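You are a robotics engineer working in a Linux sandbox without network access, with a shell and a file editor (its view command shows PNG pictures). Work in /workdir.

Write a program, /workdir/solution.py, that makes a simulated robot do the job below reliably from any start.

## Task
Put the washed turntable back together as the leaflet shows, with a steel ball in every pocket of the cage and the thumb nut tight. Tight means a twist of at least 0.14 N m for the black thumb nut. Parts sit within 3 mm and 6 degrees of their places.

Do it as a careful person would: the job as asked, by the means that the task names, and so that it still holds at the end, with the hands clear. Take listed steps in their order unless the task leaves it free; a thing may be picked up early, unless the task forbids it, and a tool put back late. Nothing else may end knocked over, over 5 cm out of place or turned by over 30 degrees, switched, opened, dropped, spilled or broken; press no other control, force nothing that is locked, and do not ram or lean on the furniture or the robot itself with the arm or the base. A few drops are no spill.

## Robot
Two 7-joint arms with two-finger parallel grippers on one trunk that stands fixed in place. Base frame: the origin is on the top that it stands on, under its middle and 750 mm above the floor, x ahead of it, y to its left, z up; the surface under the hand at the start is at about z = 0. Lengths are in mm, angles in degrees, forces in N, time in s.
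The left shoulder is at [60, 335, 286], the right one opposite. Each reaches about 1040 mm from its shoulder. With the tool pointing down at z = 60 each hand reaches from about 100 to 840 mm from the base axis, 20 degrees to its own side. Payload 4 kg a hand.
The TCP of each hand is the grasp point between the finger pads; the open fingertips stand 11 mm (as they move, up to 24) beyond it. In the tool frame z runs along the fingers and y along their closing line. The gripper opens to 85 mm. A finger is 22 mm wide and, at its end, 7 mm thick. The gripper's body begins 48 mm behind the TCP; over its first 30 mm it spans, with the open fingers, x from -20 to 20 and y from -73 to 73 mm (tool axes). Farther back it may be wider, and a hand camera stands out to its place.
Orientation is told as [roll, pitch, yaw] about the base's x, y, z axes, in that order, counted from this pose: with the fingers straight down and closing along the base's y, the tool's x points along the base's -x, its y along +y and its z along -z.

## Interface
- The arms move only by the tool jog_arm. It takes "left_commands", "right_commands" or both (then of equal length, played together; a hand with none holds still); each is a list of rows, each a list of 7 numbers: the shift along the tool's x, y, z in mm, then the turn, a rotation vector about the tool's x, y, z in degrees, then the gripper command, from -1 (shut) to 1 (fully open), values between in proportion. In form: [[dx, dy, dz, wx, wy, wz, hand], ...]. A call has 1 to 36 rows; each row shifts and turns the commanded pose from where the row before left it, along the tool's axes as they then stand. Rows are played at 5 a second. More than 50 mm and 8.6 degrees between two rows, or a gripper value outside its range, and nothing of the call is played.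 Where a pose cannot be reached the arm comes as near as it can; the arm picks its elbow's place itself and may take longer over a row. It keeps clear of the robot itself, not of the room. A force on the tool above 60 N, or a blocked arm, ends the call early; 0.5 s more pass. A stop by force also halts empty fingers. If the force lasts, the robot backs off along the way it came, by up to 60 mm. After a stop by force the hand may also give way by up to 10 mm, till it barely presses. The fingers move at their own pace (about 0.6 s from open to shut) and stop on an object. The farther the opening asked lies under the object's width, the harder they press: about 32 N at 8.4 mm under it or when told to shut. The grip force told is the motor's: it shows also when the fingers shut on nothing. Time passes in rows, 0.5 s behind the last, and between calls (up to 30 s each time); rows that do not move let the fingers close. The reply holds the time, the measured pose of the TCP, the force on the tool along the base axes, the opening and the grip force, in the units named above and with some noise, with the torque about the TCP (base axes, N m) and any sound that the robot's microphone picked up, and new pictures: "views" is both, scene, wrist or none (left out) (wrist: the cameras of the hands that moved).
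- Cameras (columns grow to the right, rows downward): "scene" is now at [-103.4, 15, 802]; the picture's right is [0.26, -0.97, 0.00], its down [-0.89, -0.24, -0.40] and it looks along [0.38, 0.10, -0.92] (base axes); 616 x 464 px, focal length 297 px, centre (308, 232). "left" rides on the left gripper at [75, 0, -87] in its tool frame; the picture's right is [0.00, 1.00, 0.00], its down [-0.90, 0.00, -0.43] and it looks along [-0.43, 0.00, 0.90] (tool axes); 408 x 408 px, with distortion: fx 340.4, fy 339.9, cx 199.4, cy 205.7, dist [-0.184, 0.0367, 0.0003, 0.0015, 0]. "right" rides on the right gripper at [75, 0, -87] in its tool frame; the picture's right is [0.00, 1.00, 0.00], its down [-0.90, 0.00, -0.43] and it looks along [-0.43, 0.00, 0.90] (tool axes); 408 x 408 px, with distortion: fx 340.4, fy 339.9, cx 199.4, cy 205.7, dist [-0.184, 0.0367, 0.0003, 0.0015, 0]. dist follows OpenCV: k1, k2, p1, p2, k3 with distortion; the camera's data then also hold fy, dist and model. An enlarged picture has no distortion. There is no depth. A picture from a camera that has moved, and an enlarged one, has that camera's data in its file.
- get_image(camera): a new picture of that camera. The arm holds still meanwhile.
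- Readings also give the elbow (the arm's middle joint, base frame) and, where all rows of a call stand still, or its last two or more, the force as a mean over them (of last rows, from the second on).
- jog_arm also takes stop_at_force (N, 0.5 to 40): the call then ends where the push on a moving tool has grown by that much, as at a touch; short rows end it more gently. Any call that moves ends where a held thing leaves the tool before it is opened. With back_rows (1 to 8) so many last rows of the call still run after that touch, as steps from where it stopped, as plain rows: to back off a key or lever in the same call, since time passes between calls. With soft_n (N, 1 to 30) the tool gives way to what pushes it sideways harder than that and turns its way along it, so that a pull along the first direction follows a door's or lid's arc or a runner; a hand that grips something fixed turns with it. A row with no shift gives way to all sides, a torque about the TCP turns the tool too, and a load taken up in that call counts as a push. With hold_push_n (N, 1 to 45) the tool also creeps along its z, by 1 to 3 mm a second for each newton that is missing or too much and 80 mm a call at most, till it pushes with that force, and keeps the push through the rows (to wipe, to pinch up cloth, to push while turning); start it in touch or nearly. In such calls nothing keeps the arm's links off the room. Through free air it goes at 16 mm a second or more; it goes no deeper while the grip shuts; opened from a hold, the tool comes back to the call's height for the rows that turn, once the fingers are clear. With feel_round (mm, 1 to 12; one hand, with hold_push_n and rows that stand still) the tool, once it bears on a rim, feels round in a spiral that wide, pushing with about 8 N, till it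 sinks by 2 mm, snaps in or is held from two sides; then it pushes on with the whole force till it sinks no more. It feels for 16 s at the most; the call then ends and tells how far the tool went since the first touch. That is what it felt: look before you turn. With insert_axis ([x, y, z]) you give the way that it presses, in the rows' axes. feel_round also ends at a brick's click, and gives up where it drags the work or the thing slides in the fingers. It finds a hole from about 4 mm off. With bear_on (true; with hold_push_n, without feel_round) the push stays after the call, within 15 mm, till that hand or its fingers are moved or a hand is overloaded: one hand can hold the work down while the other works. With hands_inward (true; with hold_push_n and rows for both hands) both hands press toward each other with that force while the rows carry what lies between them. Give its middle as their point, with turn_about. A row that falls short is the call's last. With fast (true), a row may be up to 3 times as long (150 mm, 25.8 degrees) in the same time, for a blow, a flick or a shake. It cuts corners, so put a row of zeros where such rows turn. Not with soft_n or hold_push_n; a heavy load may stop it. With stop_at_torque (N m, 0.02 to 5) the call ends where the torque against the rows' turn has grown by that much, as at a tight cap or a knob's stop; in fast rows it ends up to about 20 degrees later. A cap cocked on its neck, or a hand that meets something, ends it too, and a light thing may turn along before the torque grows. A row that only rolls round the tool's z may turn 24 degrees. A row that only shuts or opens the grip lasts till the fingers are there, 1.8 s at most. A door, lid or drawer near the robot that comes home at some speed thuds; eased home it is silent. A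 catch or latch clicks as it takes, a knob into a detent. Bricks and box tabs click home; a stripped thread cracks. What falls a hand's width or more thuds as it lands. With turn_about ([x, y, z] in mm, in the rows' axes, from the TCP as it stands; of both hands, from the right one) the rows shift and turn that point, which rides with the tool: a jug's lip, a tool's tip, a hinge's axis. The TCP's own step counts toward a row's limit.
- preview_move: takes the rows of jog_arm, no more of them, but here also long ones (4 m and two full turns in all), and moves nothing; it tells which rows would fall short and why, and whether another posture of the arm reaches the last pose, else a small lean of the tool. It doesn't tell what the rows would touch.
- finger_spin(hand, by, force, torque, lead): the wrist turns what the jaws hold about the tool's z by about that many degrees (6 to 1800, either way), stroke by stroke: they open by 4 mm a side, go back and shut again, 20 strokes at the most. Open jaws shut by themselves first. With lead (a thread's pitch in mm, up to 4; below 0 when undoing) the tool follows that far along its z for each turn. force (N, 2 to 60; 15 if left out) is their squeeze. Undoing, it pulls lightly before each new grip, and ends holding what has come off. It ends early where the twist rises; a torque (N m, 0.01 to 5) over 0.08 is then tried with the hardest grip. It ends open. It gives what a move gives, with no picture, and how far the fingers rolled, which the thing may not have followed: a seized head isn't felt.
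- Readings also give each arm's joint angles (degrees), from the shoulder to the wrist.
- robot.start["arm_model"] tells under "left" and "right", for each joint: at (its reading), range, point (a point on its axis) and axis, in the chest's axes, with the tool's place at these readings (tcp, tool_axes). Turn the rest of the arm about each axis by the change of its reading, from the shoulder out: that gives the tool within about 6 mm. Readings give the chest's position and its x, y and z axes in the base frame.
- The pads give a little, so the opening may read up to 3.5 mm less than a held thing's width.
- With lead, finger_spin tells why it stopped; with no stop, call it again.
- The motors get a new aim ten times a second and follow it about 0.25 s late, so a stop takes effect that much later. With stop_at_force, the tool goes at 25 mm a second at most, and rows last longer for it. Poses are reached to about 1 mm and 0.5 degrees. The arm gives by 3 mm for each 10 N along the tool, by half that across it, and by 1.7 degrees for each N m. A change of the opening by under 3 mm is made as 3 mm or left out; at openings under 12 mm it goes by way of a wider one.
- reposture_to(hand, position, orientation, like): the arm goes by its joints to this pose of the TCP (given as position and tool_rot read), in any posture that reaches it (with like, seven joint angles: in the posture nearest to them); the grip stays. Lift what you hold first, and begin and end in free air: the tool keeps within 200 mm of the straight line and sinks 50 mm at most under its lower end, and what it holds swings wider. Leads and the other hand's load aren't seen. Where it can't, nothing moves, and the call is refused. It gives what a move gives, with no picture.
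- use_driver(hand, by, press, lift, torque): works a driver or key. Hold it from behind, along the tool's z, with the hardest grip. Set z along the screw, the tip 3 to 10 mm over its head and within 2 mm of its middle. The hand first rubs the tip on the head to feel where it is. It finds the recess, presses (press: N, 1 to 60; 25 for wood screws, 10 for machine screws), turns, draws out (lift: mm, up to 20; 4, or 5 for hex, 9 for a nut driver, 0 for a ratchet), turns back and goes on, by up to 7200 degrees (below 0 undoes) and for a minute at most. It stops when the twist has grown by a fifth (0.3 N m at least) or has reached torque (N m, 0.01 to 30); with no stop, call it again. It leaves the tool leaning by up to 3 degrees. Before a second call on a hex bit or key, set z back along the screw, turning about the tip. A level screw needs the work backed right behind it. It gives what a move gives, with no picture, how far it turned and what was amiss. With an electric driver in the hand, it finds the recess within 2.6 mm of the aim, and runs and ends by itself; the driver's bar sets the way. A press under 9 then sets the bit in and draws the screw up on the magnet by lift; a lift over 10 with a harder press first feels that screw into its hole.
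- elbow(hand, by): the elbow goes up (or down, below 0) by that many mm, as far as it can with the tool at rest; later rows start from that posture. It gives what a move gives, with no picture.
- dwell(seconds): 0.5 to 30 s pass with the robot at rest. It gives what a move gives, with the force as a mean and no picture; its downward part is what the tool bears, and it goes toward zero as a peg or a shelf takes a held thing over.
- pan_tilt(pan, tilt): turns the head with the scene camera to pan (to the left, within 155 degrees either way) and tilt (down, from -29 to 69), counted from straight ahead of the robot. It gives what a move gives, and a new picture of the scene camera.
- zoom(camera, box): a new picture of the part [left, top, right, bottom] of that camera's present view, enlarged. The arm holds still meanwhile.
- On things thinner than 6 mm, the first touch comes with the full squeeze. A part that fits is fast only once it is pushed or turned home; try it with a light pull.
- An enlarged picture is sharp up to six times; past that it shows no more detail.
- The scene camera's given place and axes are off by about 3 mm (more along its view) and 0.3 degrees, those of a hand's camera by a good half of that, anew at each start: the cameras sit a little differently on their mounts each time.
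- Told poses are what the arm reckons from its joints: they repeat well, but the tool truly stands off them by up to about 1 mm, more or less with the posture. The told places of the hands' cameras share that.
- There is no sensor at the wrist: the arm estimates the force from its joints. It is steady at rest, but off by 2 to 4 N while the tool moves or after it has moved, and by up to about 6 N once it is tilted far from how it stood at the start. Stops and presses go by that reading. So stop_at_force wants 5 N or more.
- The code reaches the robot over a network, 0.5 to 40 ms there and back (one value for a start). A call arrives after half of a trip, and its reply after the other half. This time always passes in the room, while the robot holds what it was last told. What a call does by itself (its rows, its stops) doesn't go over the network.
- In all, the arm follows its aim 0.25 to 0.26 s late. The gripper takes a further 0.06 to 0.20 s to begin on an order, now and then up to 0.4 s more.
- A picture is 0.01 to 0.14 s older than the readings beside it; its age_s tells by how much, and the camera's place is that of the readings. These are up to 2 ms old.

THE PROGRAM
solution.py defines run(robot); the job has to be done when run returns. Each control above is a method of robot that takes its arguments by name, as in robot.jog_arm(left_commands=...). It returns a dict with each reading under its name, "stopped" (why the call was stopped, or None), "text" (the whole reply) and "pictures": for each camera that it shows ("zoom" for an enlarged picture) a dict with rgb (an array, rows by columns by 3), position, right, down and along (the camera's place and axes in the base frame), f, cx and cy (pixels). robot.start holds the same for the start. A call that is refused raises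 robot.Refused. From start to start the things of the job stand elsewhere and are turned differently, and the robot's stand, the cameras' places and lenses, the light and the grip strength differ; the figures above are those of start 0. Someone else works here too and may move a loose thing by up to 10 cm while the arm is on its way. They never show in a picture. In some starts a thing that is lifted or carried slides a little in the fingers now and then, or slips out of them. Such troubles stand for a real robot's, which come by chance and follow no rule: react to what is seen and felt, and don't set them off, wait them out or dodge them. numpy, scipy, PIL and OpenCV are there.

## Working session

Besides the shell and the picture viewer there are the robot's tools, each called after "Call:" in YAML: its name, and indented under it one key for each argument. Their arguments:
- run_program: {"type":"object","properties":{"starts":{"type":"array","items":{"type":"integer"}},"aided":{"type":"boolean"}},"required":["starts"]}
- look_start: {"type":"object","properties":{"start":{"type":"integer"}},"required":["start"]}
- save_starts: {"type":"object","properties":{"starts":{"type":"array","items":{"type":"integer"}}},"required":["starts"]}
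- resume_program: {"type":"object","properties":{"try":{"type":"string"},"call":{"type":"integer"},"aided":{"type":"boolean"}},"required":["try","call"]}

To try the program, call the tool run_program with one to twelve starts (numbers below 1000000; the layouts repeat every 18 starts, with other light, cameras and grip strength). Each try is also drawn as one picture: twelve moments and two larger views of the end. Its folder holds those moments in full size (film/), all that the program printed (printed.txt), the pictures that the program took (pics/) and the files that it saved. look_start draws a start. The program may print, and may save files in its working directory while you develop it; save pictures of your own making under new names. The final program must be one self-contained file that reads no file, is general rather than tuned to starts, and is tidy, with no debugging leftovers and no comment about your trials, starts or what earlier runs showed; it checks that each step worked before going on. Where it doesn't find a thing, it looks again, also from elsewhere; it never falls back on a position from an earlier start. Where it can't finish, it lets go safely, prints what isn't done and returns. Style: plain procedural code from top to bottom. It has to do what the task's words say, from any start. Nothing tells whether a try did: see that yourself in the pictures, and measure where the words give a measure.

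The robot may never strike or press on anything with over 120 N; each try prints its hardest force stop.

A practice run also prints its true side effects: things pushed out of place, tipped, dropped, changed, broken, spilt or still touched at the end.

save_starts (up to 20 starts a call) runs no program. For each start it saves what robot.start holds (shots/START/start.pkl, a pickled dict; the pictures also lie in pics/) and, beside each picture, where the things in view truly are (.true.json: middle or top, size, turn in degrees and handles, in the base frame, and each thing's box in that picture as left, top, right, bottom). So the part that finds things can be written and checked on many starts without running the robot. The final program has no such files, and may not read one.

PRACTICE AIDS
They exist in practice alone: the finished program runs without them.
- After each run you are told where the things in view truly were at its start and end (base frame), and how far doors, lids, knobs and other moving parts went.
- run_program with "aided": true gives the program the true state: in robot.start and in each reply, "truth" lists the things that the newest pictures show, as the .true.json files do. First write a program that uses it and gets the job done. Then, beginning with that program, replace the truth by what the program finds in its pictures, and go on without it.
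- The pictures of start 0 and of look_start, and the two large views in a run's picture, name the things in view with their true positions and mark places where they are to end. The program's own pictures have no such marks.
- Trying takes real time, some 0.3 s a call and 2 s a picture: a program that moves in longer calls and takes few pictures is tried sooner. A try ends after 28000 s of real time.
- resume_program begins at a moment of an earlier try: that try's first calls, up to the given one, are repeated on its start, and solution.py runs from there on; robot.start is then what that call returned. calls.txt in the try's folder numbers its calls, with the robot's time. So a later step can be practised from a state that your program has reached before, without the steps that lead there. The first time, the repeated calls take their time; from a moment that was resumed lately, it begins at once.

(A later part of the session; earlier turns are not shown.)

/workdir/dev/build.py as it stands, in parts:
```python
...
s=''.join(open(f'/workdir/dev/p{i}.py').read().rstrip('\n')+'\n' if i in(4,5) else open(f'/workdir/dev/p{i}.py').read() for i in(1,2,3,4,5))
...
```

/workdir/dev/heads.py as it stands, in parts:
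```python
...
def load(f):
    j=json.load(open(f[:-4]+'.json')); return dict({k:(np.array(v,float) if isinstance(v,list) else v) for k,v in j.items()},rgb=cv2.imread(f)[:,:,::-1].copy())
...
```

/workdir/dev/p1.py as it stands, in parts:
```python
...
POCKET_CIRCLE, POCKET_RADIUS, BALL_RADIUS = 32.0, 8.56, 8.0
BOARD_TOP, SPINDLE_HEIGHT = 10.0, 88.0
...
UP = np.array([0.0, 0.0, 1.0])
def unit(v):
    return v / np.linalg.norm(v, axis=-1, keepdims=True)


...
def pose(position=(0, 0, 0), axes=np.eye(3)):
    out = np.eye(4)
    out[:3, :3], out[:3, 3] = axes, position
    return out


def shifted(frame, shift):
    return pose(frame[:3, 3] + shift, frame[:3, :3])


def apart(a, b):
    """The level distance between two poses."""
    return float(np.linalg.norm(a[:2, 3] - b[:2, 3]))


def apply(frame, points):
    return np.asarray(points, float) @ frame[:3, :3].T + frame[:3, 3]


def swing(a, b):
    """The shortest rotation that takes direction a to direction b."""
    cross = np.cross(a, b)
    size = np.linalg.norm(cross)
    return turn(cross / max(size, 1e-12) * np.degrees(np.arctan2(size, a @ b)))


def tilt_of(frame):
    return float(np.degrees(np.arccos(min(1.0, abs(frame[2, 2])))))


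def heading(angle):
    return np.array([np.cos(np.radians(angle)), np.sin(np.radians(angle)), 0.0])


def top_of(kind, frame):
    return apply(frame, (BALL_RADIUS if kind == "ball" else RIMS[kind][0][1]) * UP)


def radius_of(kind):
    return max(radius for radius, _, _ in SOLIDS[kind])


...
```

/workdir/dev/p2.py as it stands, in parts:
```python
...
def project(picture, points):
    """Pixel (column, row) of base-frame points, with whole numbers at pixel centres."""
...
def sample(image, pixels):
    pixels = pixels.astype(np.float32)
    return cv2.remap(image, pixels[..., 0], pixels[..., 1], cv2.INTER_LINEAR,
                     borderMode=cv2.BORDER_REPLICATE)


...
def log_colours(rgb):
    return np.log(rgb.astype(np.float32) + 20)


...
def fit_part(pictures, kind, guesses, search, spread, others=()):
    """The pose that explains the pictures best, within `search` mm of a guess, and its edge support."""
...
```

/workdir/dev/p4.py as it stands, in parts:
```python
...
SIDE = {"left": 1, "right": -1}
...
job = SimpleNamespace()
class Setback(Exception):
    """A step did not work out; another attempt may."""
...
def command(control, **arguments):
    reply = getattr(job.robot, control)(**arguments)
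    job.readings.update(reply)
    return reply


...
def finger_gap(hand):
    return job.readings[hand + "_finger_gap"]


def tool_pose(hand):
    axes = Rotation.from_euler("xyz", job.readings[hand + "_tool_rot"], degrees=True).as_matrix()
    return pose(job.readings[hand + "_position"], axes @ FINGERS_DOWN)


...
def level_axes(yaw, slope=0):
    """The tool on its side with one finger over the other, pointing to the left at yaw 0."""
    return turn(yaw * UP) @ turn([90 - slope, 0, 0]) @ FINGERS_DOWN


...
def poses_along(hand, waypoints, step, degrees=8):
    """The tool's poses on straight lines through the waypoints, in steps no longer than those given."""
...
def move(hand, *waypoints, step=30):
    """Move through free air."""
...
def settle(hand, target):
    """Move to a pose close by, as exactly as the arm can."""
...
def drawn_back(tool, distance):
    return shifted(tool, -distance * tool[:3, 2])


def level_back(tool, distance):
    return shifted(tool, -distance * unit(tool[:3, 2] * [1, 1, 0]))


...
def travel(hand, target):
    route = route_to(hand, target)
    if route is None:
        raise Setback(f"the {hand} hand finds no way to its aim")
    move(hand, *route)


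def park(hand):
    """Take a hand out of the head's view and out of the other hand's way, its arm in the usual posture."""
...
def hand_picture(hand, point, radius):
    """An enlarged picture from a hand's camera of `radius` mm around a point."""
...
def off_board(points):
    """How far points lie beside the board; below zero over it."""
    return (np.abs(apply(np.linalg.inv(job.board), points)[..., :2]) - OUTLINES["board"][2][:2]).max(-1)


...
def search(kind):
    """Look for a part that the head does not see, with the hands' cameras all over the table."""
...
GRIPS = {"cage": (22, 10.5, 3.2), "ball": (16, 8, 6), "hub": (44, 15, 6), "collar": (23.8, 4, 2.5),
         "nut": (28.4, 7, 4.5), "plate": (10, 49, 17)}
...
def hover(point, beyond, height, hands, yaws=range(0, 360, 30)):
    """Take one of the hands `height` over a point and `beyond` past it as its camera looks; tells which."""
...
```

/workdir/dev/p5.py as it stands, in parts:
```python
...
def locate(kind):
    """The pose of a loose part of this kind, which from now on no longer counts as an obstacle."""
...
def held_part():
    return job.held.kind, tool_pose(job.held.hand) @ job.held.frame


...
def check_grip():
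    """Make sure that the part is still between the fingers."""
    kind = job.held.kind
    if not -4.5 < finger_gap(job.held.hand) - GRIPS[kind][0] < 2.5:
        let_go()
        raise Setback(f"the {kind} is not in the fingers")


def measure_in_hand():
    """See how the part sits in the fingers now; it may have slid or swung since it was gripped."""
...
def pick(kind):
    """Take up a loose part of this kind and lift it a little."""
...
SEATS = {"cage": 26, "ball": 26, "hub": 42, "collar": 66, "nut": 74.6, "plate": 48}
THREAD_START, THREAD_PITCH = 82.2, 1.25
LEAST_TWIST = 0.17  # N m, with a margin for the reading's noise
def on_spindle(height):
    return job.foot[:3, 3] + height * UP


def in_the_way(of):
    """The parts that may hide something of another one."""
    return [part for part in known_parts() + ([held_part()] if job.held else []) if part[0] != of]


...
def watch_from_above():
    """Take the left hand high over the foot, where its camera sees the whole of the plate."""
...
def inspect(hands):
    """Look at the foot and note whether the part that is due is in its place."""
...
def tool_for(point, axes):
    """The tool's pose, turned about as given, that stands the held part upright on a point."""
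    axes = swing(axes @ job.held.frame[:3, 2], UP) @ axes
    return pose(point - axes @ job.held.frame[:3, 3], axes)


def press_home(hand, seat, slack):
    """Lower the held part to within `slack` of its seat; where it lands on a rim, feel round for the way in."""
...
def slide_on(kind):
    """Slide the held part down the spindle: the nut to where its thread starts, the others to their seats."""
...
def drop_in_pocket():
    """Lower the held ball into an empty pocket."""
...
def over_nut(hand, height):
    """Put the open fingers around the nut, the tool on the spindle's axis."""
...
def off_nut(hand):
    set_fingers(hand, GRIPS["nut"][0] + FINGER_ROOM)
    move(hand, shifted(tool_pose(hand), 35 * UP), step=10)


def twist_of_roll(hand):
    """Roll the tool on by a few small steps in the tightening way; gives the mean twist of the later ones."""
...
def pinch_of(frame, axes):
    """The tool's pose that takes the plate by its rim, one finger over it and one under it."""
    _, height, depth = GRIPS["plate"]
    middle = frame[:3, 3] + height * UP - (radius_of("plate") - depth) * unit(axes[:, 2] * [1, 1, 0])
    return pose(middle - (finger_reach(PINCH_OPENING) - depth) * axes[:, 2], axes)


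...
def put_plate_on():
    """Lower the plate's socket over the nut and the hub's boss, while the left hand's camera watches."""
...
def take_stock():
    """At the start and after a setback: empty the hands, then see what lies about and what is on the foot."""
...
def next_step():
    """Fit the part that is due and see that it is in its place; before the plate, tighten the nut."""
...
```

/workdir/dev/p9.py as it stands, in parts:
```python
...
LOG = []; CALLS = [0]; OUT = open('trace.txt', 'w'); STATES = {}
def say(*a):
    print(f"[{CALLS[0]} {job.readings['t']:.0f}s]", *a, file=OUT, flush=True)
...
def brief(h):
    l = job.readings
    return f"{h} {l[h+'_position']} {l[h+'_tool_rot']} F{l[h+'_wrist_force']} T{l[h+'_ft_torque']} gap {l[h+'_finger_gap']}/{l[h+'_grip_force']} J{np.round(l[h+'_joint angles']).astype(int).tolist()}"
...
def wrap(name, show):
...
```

```bash
cd /workdir && cat > dev/ed.py <<'EOF'
class Ed:
    def __init__(s,n): s.f=f'/workdir/dev/p{n}.py'; s.s=open(s.f).read()
    def rep(s,a,b):
        assert s.s.count(a)==1,(s.s.count(a),a); s.s=s.s.replace(a,b); open(s.f,'w').write(s.s); return s
    def fn(s,name,new):
        "replace a top-level function"
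        import re
        a=s.s.index(f'def {name}('); m=re.search(r'\n\n\n(?=\S)',s.s[a:]); b=a+m.start() if m else len(s.s.rstrip('\n'))
        s.s=s.s[:a]+new.strip('\n')+s.s[b:]; open(s.f,'w').write(s.s); return s
EOF
python3 - <<'EOF'
import sys; sys.path.insert(0,'dev')
from ed import Ed
Ed(3).fn('pocket_filled','''
def yellowness(picture, frame, radii):
    """How yellow a picture is on circles around a pose's origin, by radius and angle."""
    rings = np.array(radii)[:, None, None] * [heading(angle) for angle in range(0, 360, 10)]
    colours = log_colours(sample(picture["rgb"], project(picture, apply(frame, rings))))
    return colours[..., 0] - colours[..., 2]


def pocket_filled(picture, pocket):
    """Whether a ball sits in a pocket: its edge mirrors the yellow cage all round, and its middle is grey."""
    middle = pocket + BALL_RADIUS * UP
    facing = pose(middle, swing(UP, unit(picture["position"] - middle)))
    edge = yellowness(picture, facing, [5, 5.6, 6.2, 6.8, 7.4]).max(0)
    return np.percentile(edge, 20) - np.median(yellowness(picture, facing, [1, 2, 3])) > 0.1
''')
e=Ed(4)
e.fn('at_rest','''
def at_rest(kind, frame, eye):
    """A flat part slid along the line of sight to the nearest place where board or table can bear it."""
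    if tilt_of(frame) > 1:
        return frame
    sight = top_of(kind, frame) - eye
    places = [shifted(frame, sight * (level - frame[2, 3]) / sight[2]) for level in (0, BOARD_TOP)]
    borne = [p for p in places if (off_board(p[:3, 3]) < 0.6 * radius_of(kind)) == (p[2, 3] > 1)]
    return min(borne or places, key=lambda place: abs(place[2, 3] - frame[2, 3]))
''')
e.rep('"plate": (10, 49, 17)}','"plate": (10, 49, 26)}')
e=Ed(5)
e.rep('''        raise Setback(f"the {kind} is not where it was")
    return frame
''','''        raise Setback(f"the {kind} is not where it was")
    return at_rest(kind, frame, second["position"])
''')
e.rep('''    if support < 0.6 or np.linalg.norm(frame[:3, 3] - on_spindle(SEATS["cage"])) > 3:
        return None
''','''    yellow = np.percentile(yellowness(picture, shifted(frame, 6 * UP), [18, 21, 43]), 75) > 0.5
    if support < 0.6 or not yellow or np.linalg.norm(frame[:3, 3] - on_spindle(SEATS["cage"])) > 3:
        return None
''')
e.fn('tighten','''
def run_nut_down(hand):
    """Spin the nut until it meets resistance, looking between spins how far down it has come."""
    for _ in range(6):
        over_nut(hand)
        stopped = command("finger_spin", hand=hand, by=1200, lead=THREAD_PITCH, torque=0.2, force=15)["stopped"]
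        off_nut(hand)
        job.fitted.pop()
        inspect([hand])
        kind, frame = job.fitted[-1]
        if kind != "nut":
            raise Setback("the nut is not on the spindle")
        if stopped and "twist" in stopped:
            if frame[2, 3] < SEATS["nut"] + 2:
                return
            over_nut(hand)
            command("finger_spin", hand=hand, by=-270, lead=-THREAD_PITCH, force=30)
            off_nut(hand)
    raise Setback("the nut does not run down its thread")


def tighten():
    """Run the nut down, then turn it on with the hardest grip and measure the twist against an idle roll."""
    hand = hover(on_spindle(0), 0, 150, SIDE)
    run_nut_down(hand)
    over_nut(hand)
    idle = twist_of_roll(hand)
    set_fingers(hand, 0)
    job.twist = twist_of_roll(hand) - idle
    off_nut(hand)
    if job.twist < LEAST_TWIST:
        raise Setback("the nut is not tight")
''')
e.rep('def over_nut(hand, height):','def over_nut(hand):')
e.rep('''    width, middle, depth = GRIPS["nut"]
    around = pose(on_spindle(height + middle''','''    width, middle, depth = GRIPS["nut"]
    height = job.fitted[-1][1][2, 3]
    around = pose(on_spindle(height + middle''')
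e.rep('PINCH_OPENING = 36','PINCH_OPENING = 40')
e.rep('''def pick_plate():''','''def arm_room(tool):
    """How far the arm behind a level tool stays from the nut, even if the forearm rises only gently over it."""
    wrist = drawn_back(tool, TO_WRIST)[:3, 3]
    forearm = unit((job.foot[:3, 3] - wrist) * [1, 1, 0]) + 0.58 * UP
    arm = np.r_[np.linspace(tool[:3, 3], wrist, 16), np.linspace(wrist, wrist + 200 * forearm, 12)]
    return np.linalg.norm(arm - on_spindle(SPINDLE_HEIGHT), axis=1).min() - 65


def pick_plate():''')
e.rep('''    frame = locate("plate")
    options = [(slope + abs(yaw + 25) / 5, "right", pinch_of(frame, level_axes(yaw, slope)))
               for yaw in range(-80, 46, 5) for slope in (16, 22, 28)]
''','''    frame, options = locate("plate"), []
    for yaw, slope in product(range(-80, 46, 5), (16, 19, 22, 28)):
        tool = pinch_of(frame, level_axes(yaw, slope))
        room = min(arm_room(tool), arm_room(level_back(tool, 55)))
        if room > 12:
            options.append((2 * slope + abs(yaw + 25) / 5 + max(0, 30 - room), "right", tool))
''')
e.rep('''    move(hand, *poses_along(hand, [tool_pose(hand), shifted(level, 35 * UP)], 4, 2)[1:])
''','''    level[2, 3] = drawn_back(grasp, TO_WRIST)[2, 3]
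    move(hand, *poses_along(hand, [tool_pose(hand), level], 6, 2)[1:])
''')
e.rep('''    travel(hand, level_back(tool_for(on_spindle(SEATS["plate"]), axes), 130))
    watch_from_above()
    measure_foot("left")
    check_grip()
    travel(hand, tool_for(on_spindle(SPINDLE_HEIGHT + 14), axes))
''','''    travel(hand, tool_for(on_spindle(SPINDLE_HEIGHT + 14), axes))
    watch_from_above()
''')
e.rep('''        settle(hand, tool_for(on_spindle(height), axes))
    press_home(''','''        settle(hand, tool_for(on_spindle(height), axes))
    if fit_foot("left")[1] < 0.5:
        raise Setback("the foot is not under the plate")
    press_home(''')
e.fn('measure_foot','''
def fit_foot(hand):
    """The foot's pose near its known place and the edge support, seen past whatever a hand holds."""
    picture = hand_picture(hand, on_spindle(15), 100)
    return fit_part([picture], "foot", [job.foot], 6, (6, 6, 0.3, 0.1, 0.1, 0.01), in_the_way("foot"))


def measure_foot(hand):
    frame, support = fit_foot(hand)
    if support < 0.5:
        raise Setback("the foot is not where it was")
    job.foot = pose([*frame[:2, 3], job.foot[2, 3]])
''')
e.rep('''    pick_plate() if kind == "plate" else pick(kind)
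    hand = job.held.hand
    if kind == "plate":
        put_plate_on()
    elif kind == "ball":
        drop_in_pocket()
    else:
        slide_on(kind)
    inspect([hand])
''','''    if kind == "plate":
        watch_from_above()
        measure_foot("left")
        hand = pick_plate()
        put_plate_on()
    elif kind == "ball":
        hand = pick(kind)
        drop_in_pocket()
    else:
        hand = pick(kind)
        slide_on(kind)
    inspect([hand])
''')
e.rep('''    move(hand, shifted(tool_pose(hand), 18 * UP), step=6)
    measure_in_hand()
''','''    move(hand, shifted(tool_pose(hand), 18 * UP), step=6)
    measure_in_hand()
    return hand
''').rep('lift it a little."""','lift it a little; tells with which hand."""')
e.rep('''6, 2)[1:])
    check_grip()
''','''6, 2)[1:])
    check_grip()
    return hand
''')
e.rep('''    for yaw in (210, 180, 240, 150, 0, 30):
        route''','''    if not job.held:
        park("right")
    for yaw in (210, 180, 240, 150, 0, 30):
        route''')
e.rep('''        if tool_pose(hand)[2, 3] < 250 or apart(tool_pose(hand), job.foot) > 120:
''','''        if apart(tool_pose(hand), job.foot) > 120:
''')
e.rep("""            take_stock() if job.unsure else next_step()
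""","""            if job.unsure:
                take_stock()
            else:
                next_step()
""")
e.rep('''    return sorted''','''    return sorted''') if 0 else 0
Ed(4).rep('drawn_back(tool, 310)','drawn_back(tool, TO_WRIST)').rep('USUAL_JOINTS = [-20, 25, -55, 90, 20, 80, 145]\n','USUAL_JOINTS = [-20, 25, -55, 90, 20, 80, 145]\nTO_WRIST = 308  # from the TCP back to the joint that bends the hand\n')
e=Ed(9)
e.rep("""            if n == 'preview_move':
""","""            if 'leant' in r.get('text', ''): print('LEANT', CALLS[0]); say('LEANT', [l for l in r['text'].split('\\n') if 'leant' in l])
            if n == 'finger_spin': say('   after spin', brief(k['hand']))
            if n == 'jog_arm' and sys._getframe(3).f_code.co_name == 'twist_of_roll': TW.append([r[h + '_ft_torque'][2] for h in SIDE if h + '_commands' in k][0])
            if n == 'preview_move':
""")
e.rep("LOG = []; CALLS","TW = []; LOG = []; CALLS")
e.rep("wrap('twist_of_roll', lambda r, h: f'{r:.2f}')","""wrap('twist_of_roll', lambda r, h: f'{r:.2f} {TW[-9:]}')
_let_go = let_go
def let_go():
    if sys._getframe(1).f_code.co_name == 'check_grip':
        say('LOST', job.held.kind, brief(job.held.hand)); hand_picture(job.held.hand, held_part()[1][:3, 3], 90)
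    _let_go()
_sf = set_fingers
def set_fingers(h, o):
    _sf(h, o)
    if sys._getframe(1).f_code.co_name in ('pick', 'pick_plate'): say('  closed', finger_gap(h), job.readings[h + '_grip_force'], job.readings[h + '_wrist_force'])""")
EOF
python3 dev/build.py dev runs/021_start4 43; grep -c . runs/021_start4/trace.txt; grep "CHECKPOINT" runs/021_start4/trace.txt | head -3 | grep -o "CHECKPOINT.*"; python3 - <<'EOF'
import sys,pickle,glob; sys.path.insert(0,'/workdir/dev')
exec(''.join(open(f'/workdir/dev/p{i}.py').read() for i in (1,2,3)))
V=[]
for f in glob.glob('/workdir/runs/021_start*/log.pkl'):
    for n,who,p,parts,held in pickle.load(open(f,'rb')):
        if who=='measure_cage':
            p=dict(p,rgb=cv2.imdecode(p['rgb'],1)); V.append(np.percentile(yellowness(p,shifted(p['fits'][-1][1],6*UP),[18,21,43]),75))
print(np.round(np.sort(V)[:6],2))
EOF
```

```text
260
CHECKPOINT 14 survey
CHECKPOINT 40 cal
CHECKPOINT 66 survey
[0.   0.66 0.8  0.91 0.91 0.92]Traceback (most recent call last):
  File "/workdir/dev/build.py", line 9, in <module>
    if a: first=int(a[1]); st=base64.b64encode(pickle.load(open(a[0]+'/states.pkl','rb'))[first]).decode()
                                               ~~~~~~~~~~~~~~~~~~~~~~~~~~~~~~~~~~~~~~~~~~^^^^^^^
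KeyError: 43
```

```bash
cd /workdir && python3 dev/build.py final && wc -l solution.py dev/p*.py
```

```text
built 1417 lines; long: [910]
  1417 solution.py
   128 dev/p1.py
   244 dev/p2.py
   117 dev/p3.py
   435 dev/p4.py
   493 dev/p5.py
    89 dev/p9.py
  2923 total
```

```bash
cd /workdir && cat dev/p1*.py dev/p2*.py
```

```text
"""Reassemble a stripped turntable: cage, six balls, hub, collar, thumb nut, plate.

Lengths are in mm and angles in degrees. A pose is a 4 x 4 matrix in the base frame; a part's
own origin is the middle of its underside and its z is its axis.
"""
import heapq
from itertools import product
from types import SimpleNamespace

import cv2
import numpy as np
from scipy.ndimage import maximum_filter
from scipy.optimize import least_squares
from scipy.spatial.transform import Rotation

# ---------------------------------------------------------------- the parts and the gripper

# Each part as a stack of cylinders (radius, bottom, top) ...
SOLIDS = {
    "foot": [(78, 0, 10), (47, 10, 26), (6, 26, 74), (4, 74, 88)],
    "cage": [(46, 0, 6), (11, 6, 15)],
    "ball": [(8, 0, 16)],
    "hub": [(45, 0, 6), (22, 6, 22), (19.5, 22, 24)],
    "collar": [(11.9, 0, 8)],
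    "nut": [(14.2, 0, 14)],
    "plate": [(28, 0, 44), (90, 44, 53.4)],
}
# ... and the circular edges that a camera sees of it (radius, height).
RIMS = {
    "foot": [(78, 10), (47.05, 26)],
    "cage": [(45.85, 6), (46, 0), (6.5, 15)],
    "hub": [(44.95, 6), (45, 0), (6.5, 24), (19.45, 24)],
    "collar": [(11.75, 8), (11.9, 0.3), (7.4, 8), (6.42, 7)],
    "nut": [(14.2, 14), (14.2, 0), (4.32, 14)],
    "plate": [(90, 53.2)],
}
# The corners of the board's top and of the leaning leaflet's face.
OUTLINES = {
    "board": [(-160, -400, 10), (160, -400, 10), (160, 400, 10), (-160, 400, 10)],
    "leaflet": [(0, -210, 2), (150, -210, 263), (150, 210, 263), (0, 210, 2)],
}
POCKET_CIRCLE, POCKET_RADIUS, BALL_RADIUS = 32.0, 8.56, 8.0
BOARD_TOP, SPINDLE_HEIGHT = 10.0, 88.0
TABLE_AREA = np.array([[-60.0, -480.0], [660.0, 700.0]])
UP = np.array([0.0, 0.0, 1.0])


def unit(v):
    return v / np.linalg.norm(v, axis=-1, keepdims=True)


def turn(vector):
    return Rotation.from_rotvec(vector, degrees=True).as_matrix()


def turn_of(matrix):
    return Rotation.from_matrix(matrix).as_rotvec(degrees=True)


def pose(position=(0, 0, 0), axes=np.eye(3)):
    out = np.eye(4)
    out[:3, :3], out[:3, 3] = axes, position
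    return out


def shifted(frame, shift):
    return pose(frame[:3, 3] + shift, frame[:3, :3])


def apart(a, b):
    """The level distance between two poses."""
    return float(np.linalg.norm(a[:2, 3] - b[:2, 3]))


def apply(frame, points):
    return np.asarray(points, float) @ frame[:3, :3].T + frame[:3, 3]


def swing(a, b):
    """The shortest rotation that takes direction a to direction b."""
    cross = np.cross(a, b)
    size = np.linalg.norm(cross)
    return turn(cross / max(size, 1e-12) * np.degrees(np.arctan2(size, a @ b)))


def tilt_of(frame):
    return float(np.degrees(np.arccos(min(1.0, abs(frame[2, 2])))))


def heading(angle):
    return np.array([np.cos(np.radians(angle)), np.sin(np.radians(angle)), 0.0])


def top_of(kind, frame):
    return apply(frame, (BALL_RADIUS if kind == "ball" else RIMS[kind][0][1]) * UP)


def radius_of(kind):
    return max(radius for radius, _, _ in SOLIDS[kind])


def finger_reach(gap):
    """How far the fingertips stand beyond the TCP."""
    return 24.4 - 13.4 * ((gap - 10) / 75) ** 2


def gripper_boxes(gap):
    """Pads, fingers, linkage, body, wrist and camera as (low corner, high corner) in tool axes."""
    tip, half = finger_reach(gap), gap / 2
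    boxes = [([-20, -40, -78], [20, 40, -48]), ([-46, -46, -330], [46, 46, -78]),
             ([46, -25, -125], [92, 25, -92])]
    for x, y0, y1, z0, z1 in ((11, half, half + 7.5, tip - 18, tip),
                              (11, half, half + 14, tip - 38, tip - 18),
                              (14, half + 2, half + 31, tip - 58, tip - 38),
                              (20, 0, 53 + gap / 4, -64, min(tip - 58, -40)),
                              (20, 0, 65 + gap / 10, -88, -64)):
        boxes += [([-x, y0, z0], [x, y1, z1]), ([-x, -y1, z0], [x, -y0, z1])]
    return np.array(boxes, float)


def gripper_points(gap):
    shares = np.array(list(product(np.linspace(0, 1, 5), repeat=3)))
    points = np.array([low + shares * (high - low) for low, high in gripper_boxes(gap)])
    wrist = points[1, :, :2]
    wrist *= wrist.max() / np.maximum(np.linalg.norm(wrist, axis=1, keepdims=True), wrist.max())
    return np.concatenate(points)


# ---------------------------------------------------------------- measuring in pictures

def project(picture, points):
    """Pixel (column, row) of base-frame points, with whole numbers at pixel centres."""
    d = np.asarray(points, float) - picture["position"]
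    depth = np.maximum(d @ picture["along"], 1.0)
    x, y = d @ picture["right"] / depth, d @ picture["down"] / depth
    if "dist" in picture:
        k1, k2, p1, p2, k3 = picture["dist"]
        r2 = np.minimum(x * x + y * y, 1.2)
        s = 1 + r2 * (k1 + r2 * (k2 + r2 * k3))
        x, y = (x * s + 2 * p1 * x * y + p2 * (r2 + 2 * x * x),
                y * s + 2 * p2 * x * y + p1 * (r2 + 2 * y * y))
    return np.stack([picture["cx"] - 0.5 + picture["f"] * x,
                     picture["cy"] - 0.5 + picture.get("fy", picture["f"]) * y], -1)


def pixels_per_mm(picture, point):
    return picture["f"] / ((point - picture["position"]) @ picture["along"])


def in_picture(picture, pixels, margin=0):
    size = np.array(picture["rgb"].shape[1::-1])
    return ((pixels >= margin) & (pixels <= size - 1 - margin)).all(-1)


def sample(image, pixels):
    pixels = pixels.astype(np.float32)
    return cv2.remap(image, pixels[..., 0], pixels[..., 1], cv2.INTER_LINEAR,
                     borderMode=cv2.BORDER_REPLICATE)


def crop(picture, point, radius):
    """The piece of a picture that shows `radius` mm around a point."""
    reach = radius * pixels_per_mm(picture, point) * 1.25
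    size = np.array(picture["rgb"].shape[1::-1])
    low = np.clip(project(picture, point) - reach, 0, size - 8).astype(int)
    high = np.clip(project(picture, point) + reach, low + 8, size).astype(int)
    return dict(picture, rgb=picture["rgb"][low[1]:high[1], low[0]:high[0]],
                cx=picture["cx"] - low[0], cy=picture["cy"] - low[1])


def resized(picture, factor):
    method = cv2.INTER_CUBIC if factor > 1 else cv2.INTER_AREA
    return dict(picture, rgb=cv2.resize(picture["rgb"], None, fx=factor, fy=factor, interpolation=method),
                **{key: factor * picture[key] for key in ("f", "cx", "cy")})


def log_colours(rgb):
    return np.log(rgb.astype(np.float32) + 20)


def edge_field(image, blur, floor):
    """Edge direction at twice its angle, as a complex number whose size nears 1 on a clear edge."""
    smooth = cv2.GaussianBlur(image, (0, 0), blur)
    gx = cv2.Sobel(smooth, -1, 1, 0) * (blur / 8)
    gy = cv2.Sobel(smooth, -1, 0, 1) * (blur / 8)
    xx, yy, xy = (gx * gx).sum(2), (gy * gy).sum(2), (gx * gy).sum(2)
    return (xx - yy + 2j * xy) / (xx + yy + floor ** 2)


def behind_part(points, eye, kind, frame):
    """Which points a part hides from the eye."""
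    into = np.linalg.inv(frame)
    start = apply(into, points)
    ray = apply(into, eye) - start
    ray[np.abs(ray) < 1e-9] = 1e-9
    nearest = -(start[:, :2] * ray[:, :2]).sum(1) / (ray[:, :2] ** 2).sum(1)
    hidden = np.zeros(len(points), bool)
    for radius, bottom, top in SOLIDS[kind]:
        a, b = (bottom + 0.3 - start[:, 2]) / ray[:, 2], (top - 0.3 - start[:, 2]) / ray[:, 2]
        low, high = np.maximum(np.minimum(a, b), 0), np.minimum(np.maximum(a, b), 1)
        closest = start[:, :2] + np.clip(nearest, low, high)[:, None] * ray[:, :2]
        hidden |= (low < high) & (np.linalg.norm(closest, axis=1) < radius - 0.15)
    return hidden


def gripper_mask(picture):
    """Where a hand's own fingers stand in the picture of its camera."""
    mask = np.zeros(picture["rgb"].shape[:2], np.uint8)
    if "tool" in picture:
        for low, high in gripper_boxes(picture["gap"])[3:]:
            corners = np.array(np.meshgrid(*zip(low, high))).reshape(3, -1).T
            pixels = np.clip(project(picture, apply(picture["tool"], corners)), -2e4, 2e4)
            cv2.fillConvexPoly(mask, cv2.convexHull(pixels.astype(np.int32)), 1)
    return mask


def model_edges(kind, frame, eye):
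    """Points on a part's edges, and next to each a second point along the same edge."""
    def circle(radius, middle, count):
        angle = np.arange(count)[:, None] * 2 * np.pi / count + [0, 0.01]
        return np.stack([np.cos(angle), np.sin(angle), 0 * angle], -1) * radius + middle

    if kind in OUTLINES:
        corners = np.array(OUTLINES[kind], float)
        share = (np.linspace(0.03, 0.97, 40)[:, None] + [0, 0.001])[..., None]
        sides = [a + share * (b - a) for a, b in zip(corners, np.roll(corners, 1, 0))]
        if kind == "board":  # where a side faces the eye, the outline is that side's lower edge
            seen_from = apply(np.linalg.inv(frame), eye)[:2]
            for side in sides:
                middle = side.mean((0, 1))[:2]
                side[..., 2] *= (seen_from - middle) @ middle < 0
        return apply(frame, np.concatenate(sides))
    if kind == "ball":  # its outline, and the horizon that it mirrors
        middle = frame[:3, 3] + BALL_RADIUS * frame[:3, 2]
        facing = pose(middle, swing(UP, unit(eye - middle)))
        horizon = middle + BALL_RADIUS * unit(facing[:3, 2] + unit(circle(1, -0.1 * UP, 90)))
        return np.concatenate([apply(facing, circle(BALL_RADIUS - 0.06, 0, 90)), horizon])
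    circles = [circle(r, h * UP, int(np.clip(5 * r, 40, 110))) for r, h in RIMS[kind]]
    if kind == "cage":
        circles += [circle(POCKET_RADIUS, POCKET_CIRCLE * heading(60 * i) + 6 * UP, 24) for i in range(6)]
    return apply(frame, np.concatenate(circles))


def visible_edges(view, kind, frame, others):
    """Pixels and normals of a part's edges, and which of them the picture can show."""
    eye = view["position"]
    points = model_edges(kind, frame, eye)
    pixels = project(view, points)
    along = unit(pixels[:, 1] - pixels[:, 0])
    pixels = pixels[:, 0]
    shown = in_picture(view, pixels, 3) & (sample(view["mask"], pixels[None])[0] == 0)
    for other, place in list(others) + ([(kind, frame)] if kind in RIMS else []):
        shown &= ~behind_part(points[:, 0], eye, other, place)
    return pixels, along[:, ::-1] * [1, -1], shown


def nearest_edges(image, pixels, normals, span):
    """The offset of the clearest edge along each normal, and its strength."""
    steps = np.linspace(-span, span, 33)
    line = pixels[:, None] + steps[None, :, None] * normals[:, None]
    along = (normals[:, ::-1] * [1, -1])[:, None]
    profile = sum(sample(image, line + k * along) for k in (-3, -1.5, 0, 1.5, 3)) / 5
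    strength = np.linalg.norm(np.gradient(profile, steps, axis=1), axis=2)
    best = (strength * np.exp(-(steps / span) ** 2)).argmax(1).clip(1, len(steps) - 2)
    before, peak, after = (strength[np.arange(len(best)), best + k] for k in (-1, 0, 1))
    between = (0.5 * (before - after) / np.minimum(before - 2 * peak + after, -1e-9)).clip(-1, 1)
    return steps[best] + between * (steps[1] - steps[0]), peak


def nudged(frame, change):
    return pose(frame[:3, 3] + change[:3], turn(change[3:]) @ frame[:3, :3])


def prepare(picture, kind, point):
    """A picture together with the filtered images that fitting this kind of part needs."""
    image = log_colours(picture["rgb"])
    if kind in OUTLINES:
        image, slack = (image - image.mean(2, keepdims=True)) / 2, 3.0
    else:
        slack = 0.15 + SOLIDS[kind][0][0] / 100
    blur = max(1.0, slack * pixels_per_mm(picture, point))
    return dict(picture, mask=gripper_mask(picture), blur=blur, smooth=cv2.GaussianBlur(image, (0, 0), 0.9),
                coarse=edge_field(image, blur, 0.02), fine=edge_field(image, max(1.2, blur / 2), 0.012))


def refine_pose(views, kind, start, spread, others):
    """Pull a model onto the pictures' edges; `spread` is how far from `start` it may plausibly lie."""
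    frame = start
    for width in (3, 3, 2, 2, 1, 1, 0, 0):
        terms = []
        for view in views:
            pixels, normals, shown = visible_edges(view, kind, frame, others)
            if shown.sum() < 12:
                return frame
            span = max(2.5, width * view["blur"])
            pixels, normals = pixels[shown], normals[shown]
            offsets, strength = nearest_edges(view["smooth"], pixels, normals, span)
            moved = [project(view, model_edges(kind, nudged(frame, 0.01 * e), view["position"])[shown, 0])
                     for e in np.eye(6)]
            slopes = np.stack([((m - pixels) * normals).sum(1) / 0.01 for m in moved], 1)
            terms.append(np.c_[np.c_[slopes, offsets] / (span / 5), np.minimum(strength / 0.01, 1)])
        terms = np.concatenate(terms)
        slopes, offsets, trust = terms[:, :6], terms[:, 6], terms[:, 7]
        astray = np.r_[frame[:3, 3] - start[:3, 3], turn_of(frame[:3, :3] @ start[:3, :3].T)]
        change = np.zeros(6)
        for _ in range(6):
            weight = trust / (1 + (offsets - slopes @ change) ** 2) ** 2 / 9
            change = np.linalg.solve(slopes.T * weight @ slopes + np.diag(spread ** -2.0),
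                                     slopes.T * weight @ offsets - astray * spread ** -2.0)
        frame = nudged(frame, change)
    return frame


def support_of(views, field, kind, frame, others, shifts=np.zeros((1, 3))):
    """For each shift of a model, how well the pictures' edges agree with it (1 at best)."""
    total = np.zeros(len(shifts))
    for view in views:
        _, normals, shown = visible_edges(view, kind, frame, others)
        if shown.sum() >= 24:
            points = model_edges(kind, frame, view["position"])[shown, 0]
            at = np.rint(project(view, points + shifts[:, None])).astype(int)
            rows, columns = view[field].shape
            found = view[field][at[..., 1].clip(0, rows - 1), at[..., 0].clip(0, columns - 1)]
            total += (found * (normals[shown] @ [1, -1j]) ** 2).real.mean(1)
    return total / len(views)


def fit_part(pictures, kind, guesses, search, spread, others=()):
    """The pose that explains the pictures best, within `search` mm of a guess, and its edge support."""
    views = [prepare(picture, kind, guesses[0][:3, 3]) for picture in pictures]
    step = min(view["blur"] / pixels_per_mm(view, guesses[0][:3, 3]) for view in views) * 1.3
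    steps = np.arange(-int(search / step), int(search / step) + 1) * step
    shifts = np.stack(np.meshgrid(steps, steps, [0]), -1).reshape(-1, 3)
    starts = []
    for guess in guesses:
        support = support_of(views, "coarse", kind, guess, others, shifts)
        starts.append((support.max(), shifted(guess, shifts[support.argmax()])))
    fits = [refine_pose(views, kind, start, np.array(spread, float), others)
            for _, start in sorted(starts, key=lambda s: -s[0])[:4]]
    supports = [support_of(views, "fine", kind, frame, others)[0] for frame in fits]
    return fits[int(np.argmax(supports))], float(max(supports))


def lying_guesses(kind, eye, seen_at, aslant):
    """Ways in which a part whose top was seen at this point may lie: flat on table or board, or aslant."""
    height = BALL_RADIUS if kind == "ball" else RIMS[kind][0][1]
    lies = [(0, np.eye(3)), (BOARD_TOP, np.eye(3))]
    if aslant:
        tilts = (8,) if kind in ("cage", "hub") else (12, 25, 38)
        lies = [(SOLIDS[kind][0][0] * np.sin(np.radians(t)), turn(t * heading(a)))
                for t in tilts for a in range(0, 360, 30)]
    guesses = []
    for level, axes in lies:
        top = eye + (seen_at - eye) * (level + height * axes[2, 2] - eye[2]) / (seen_at[2] - eye[2])
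        guesses += [pose(top - height * axes[:, 2], axes @ turn(spin * UP))
                    for spin in (range(0, 60, 10) if kind == "cage" else (0,))]
    return guesses


def fit_lying(pictures, kind, seen_at, search, others=()):
    """The pose of a loose part and its edge support; it counts as flat unless a slant fits better."""
    eye, spin = pictures[0]["position"], 20 if kind == "cage" else 0.01
    frame, support = fit_part(pictures, kind, lying_guesses(kind, eye, seen_at, False), search,
                              (20, 20, 0.3, 0.1, 0.1, spin), others)
    if kind != "ball":
        guesses = lying_guesses(kind, eye, seen_at, True) if kind not in ("foot", "plate") else []
        aslant, better = fit_part(pictures, kind, guesses + [frame], search, (20, 20, 4, 15, 15, spin), others)
        if better > support + 0.03 and tilt_of(aslant) > (1.5 if SOLIDS[kind][0][0] > 20 else 5):
            return aslant, better
    return frame, support
```

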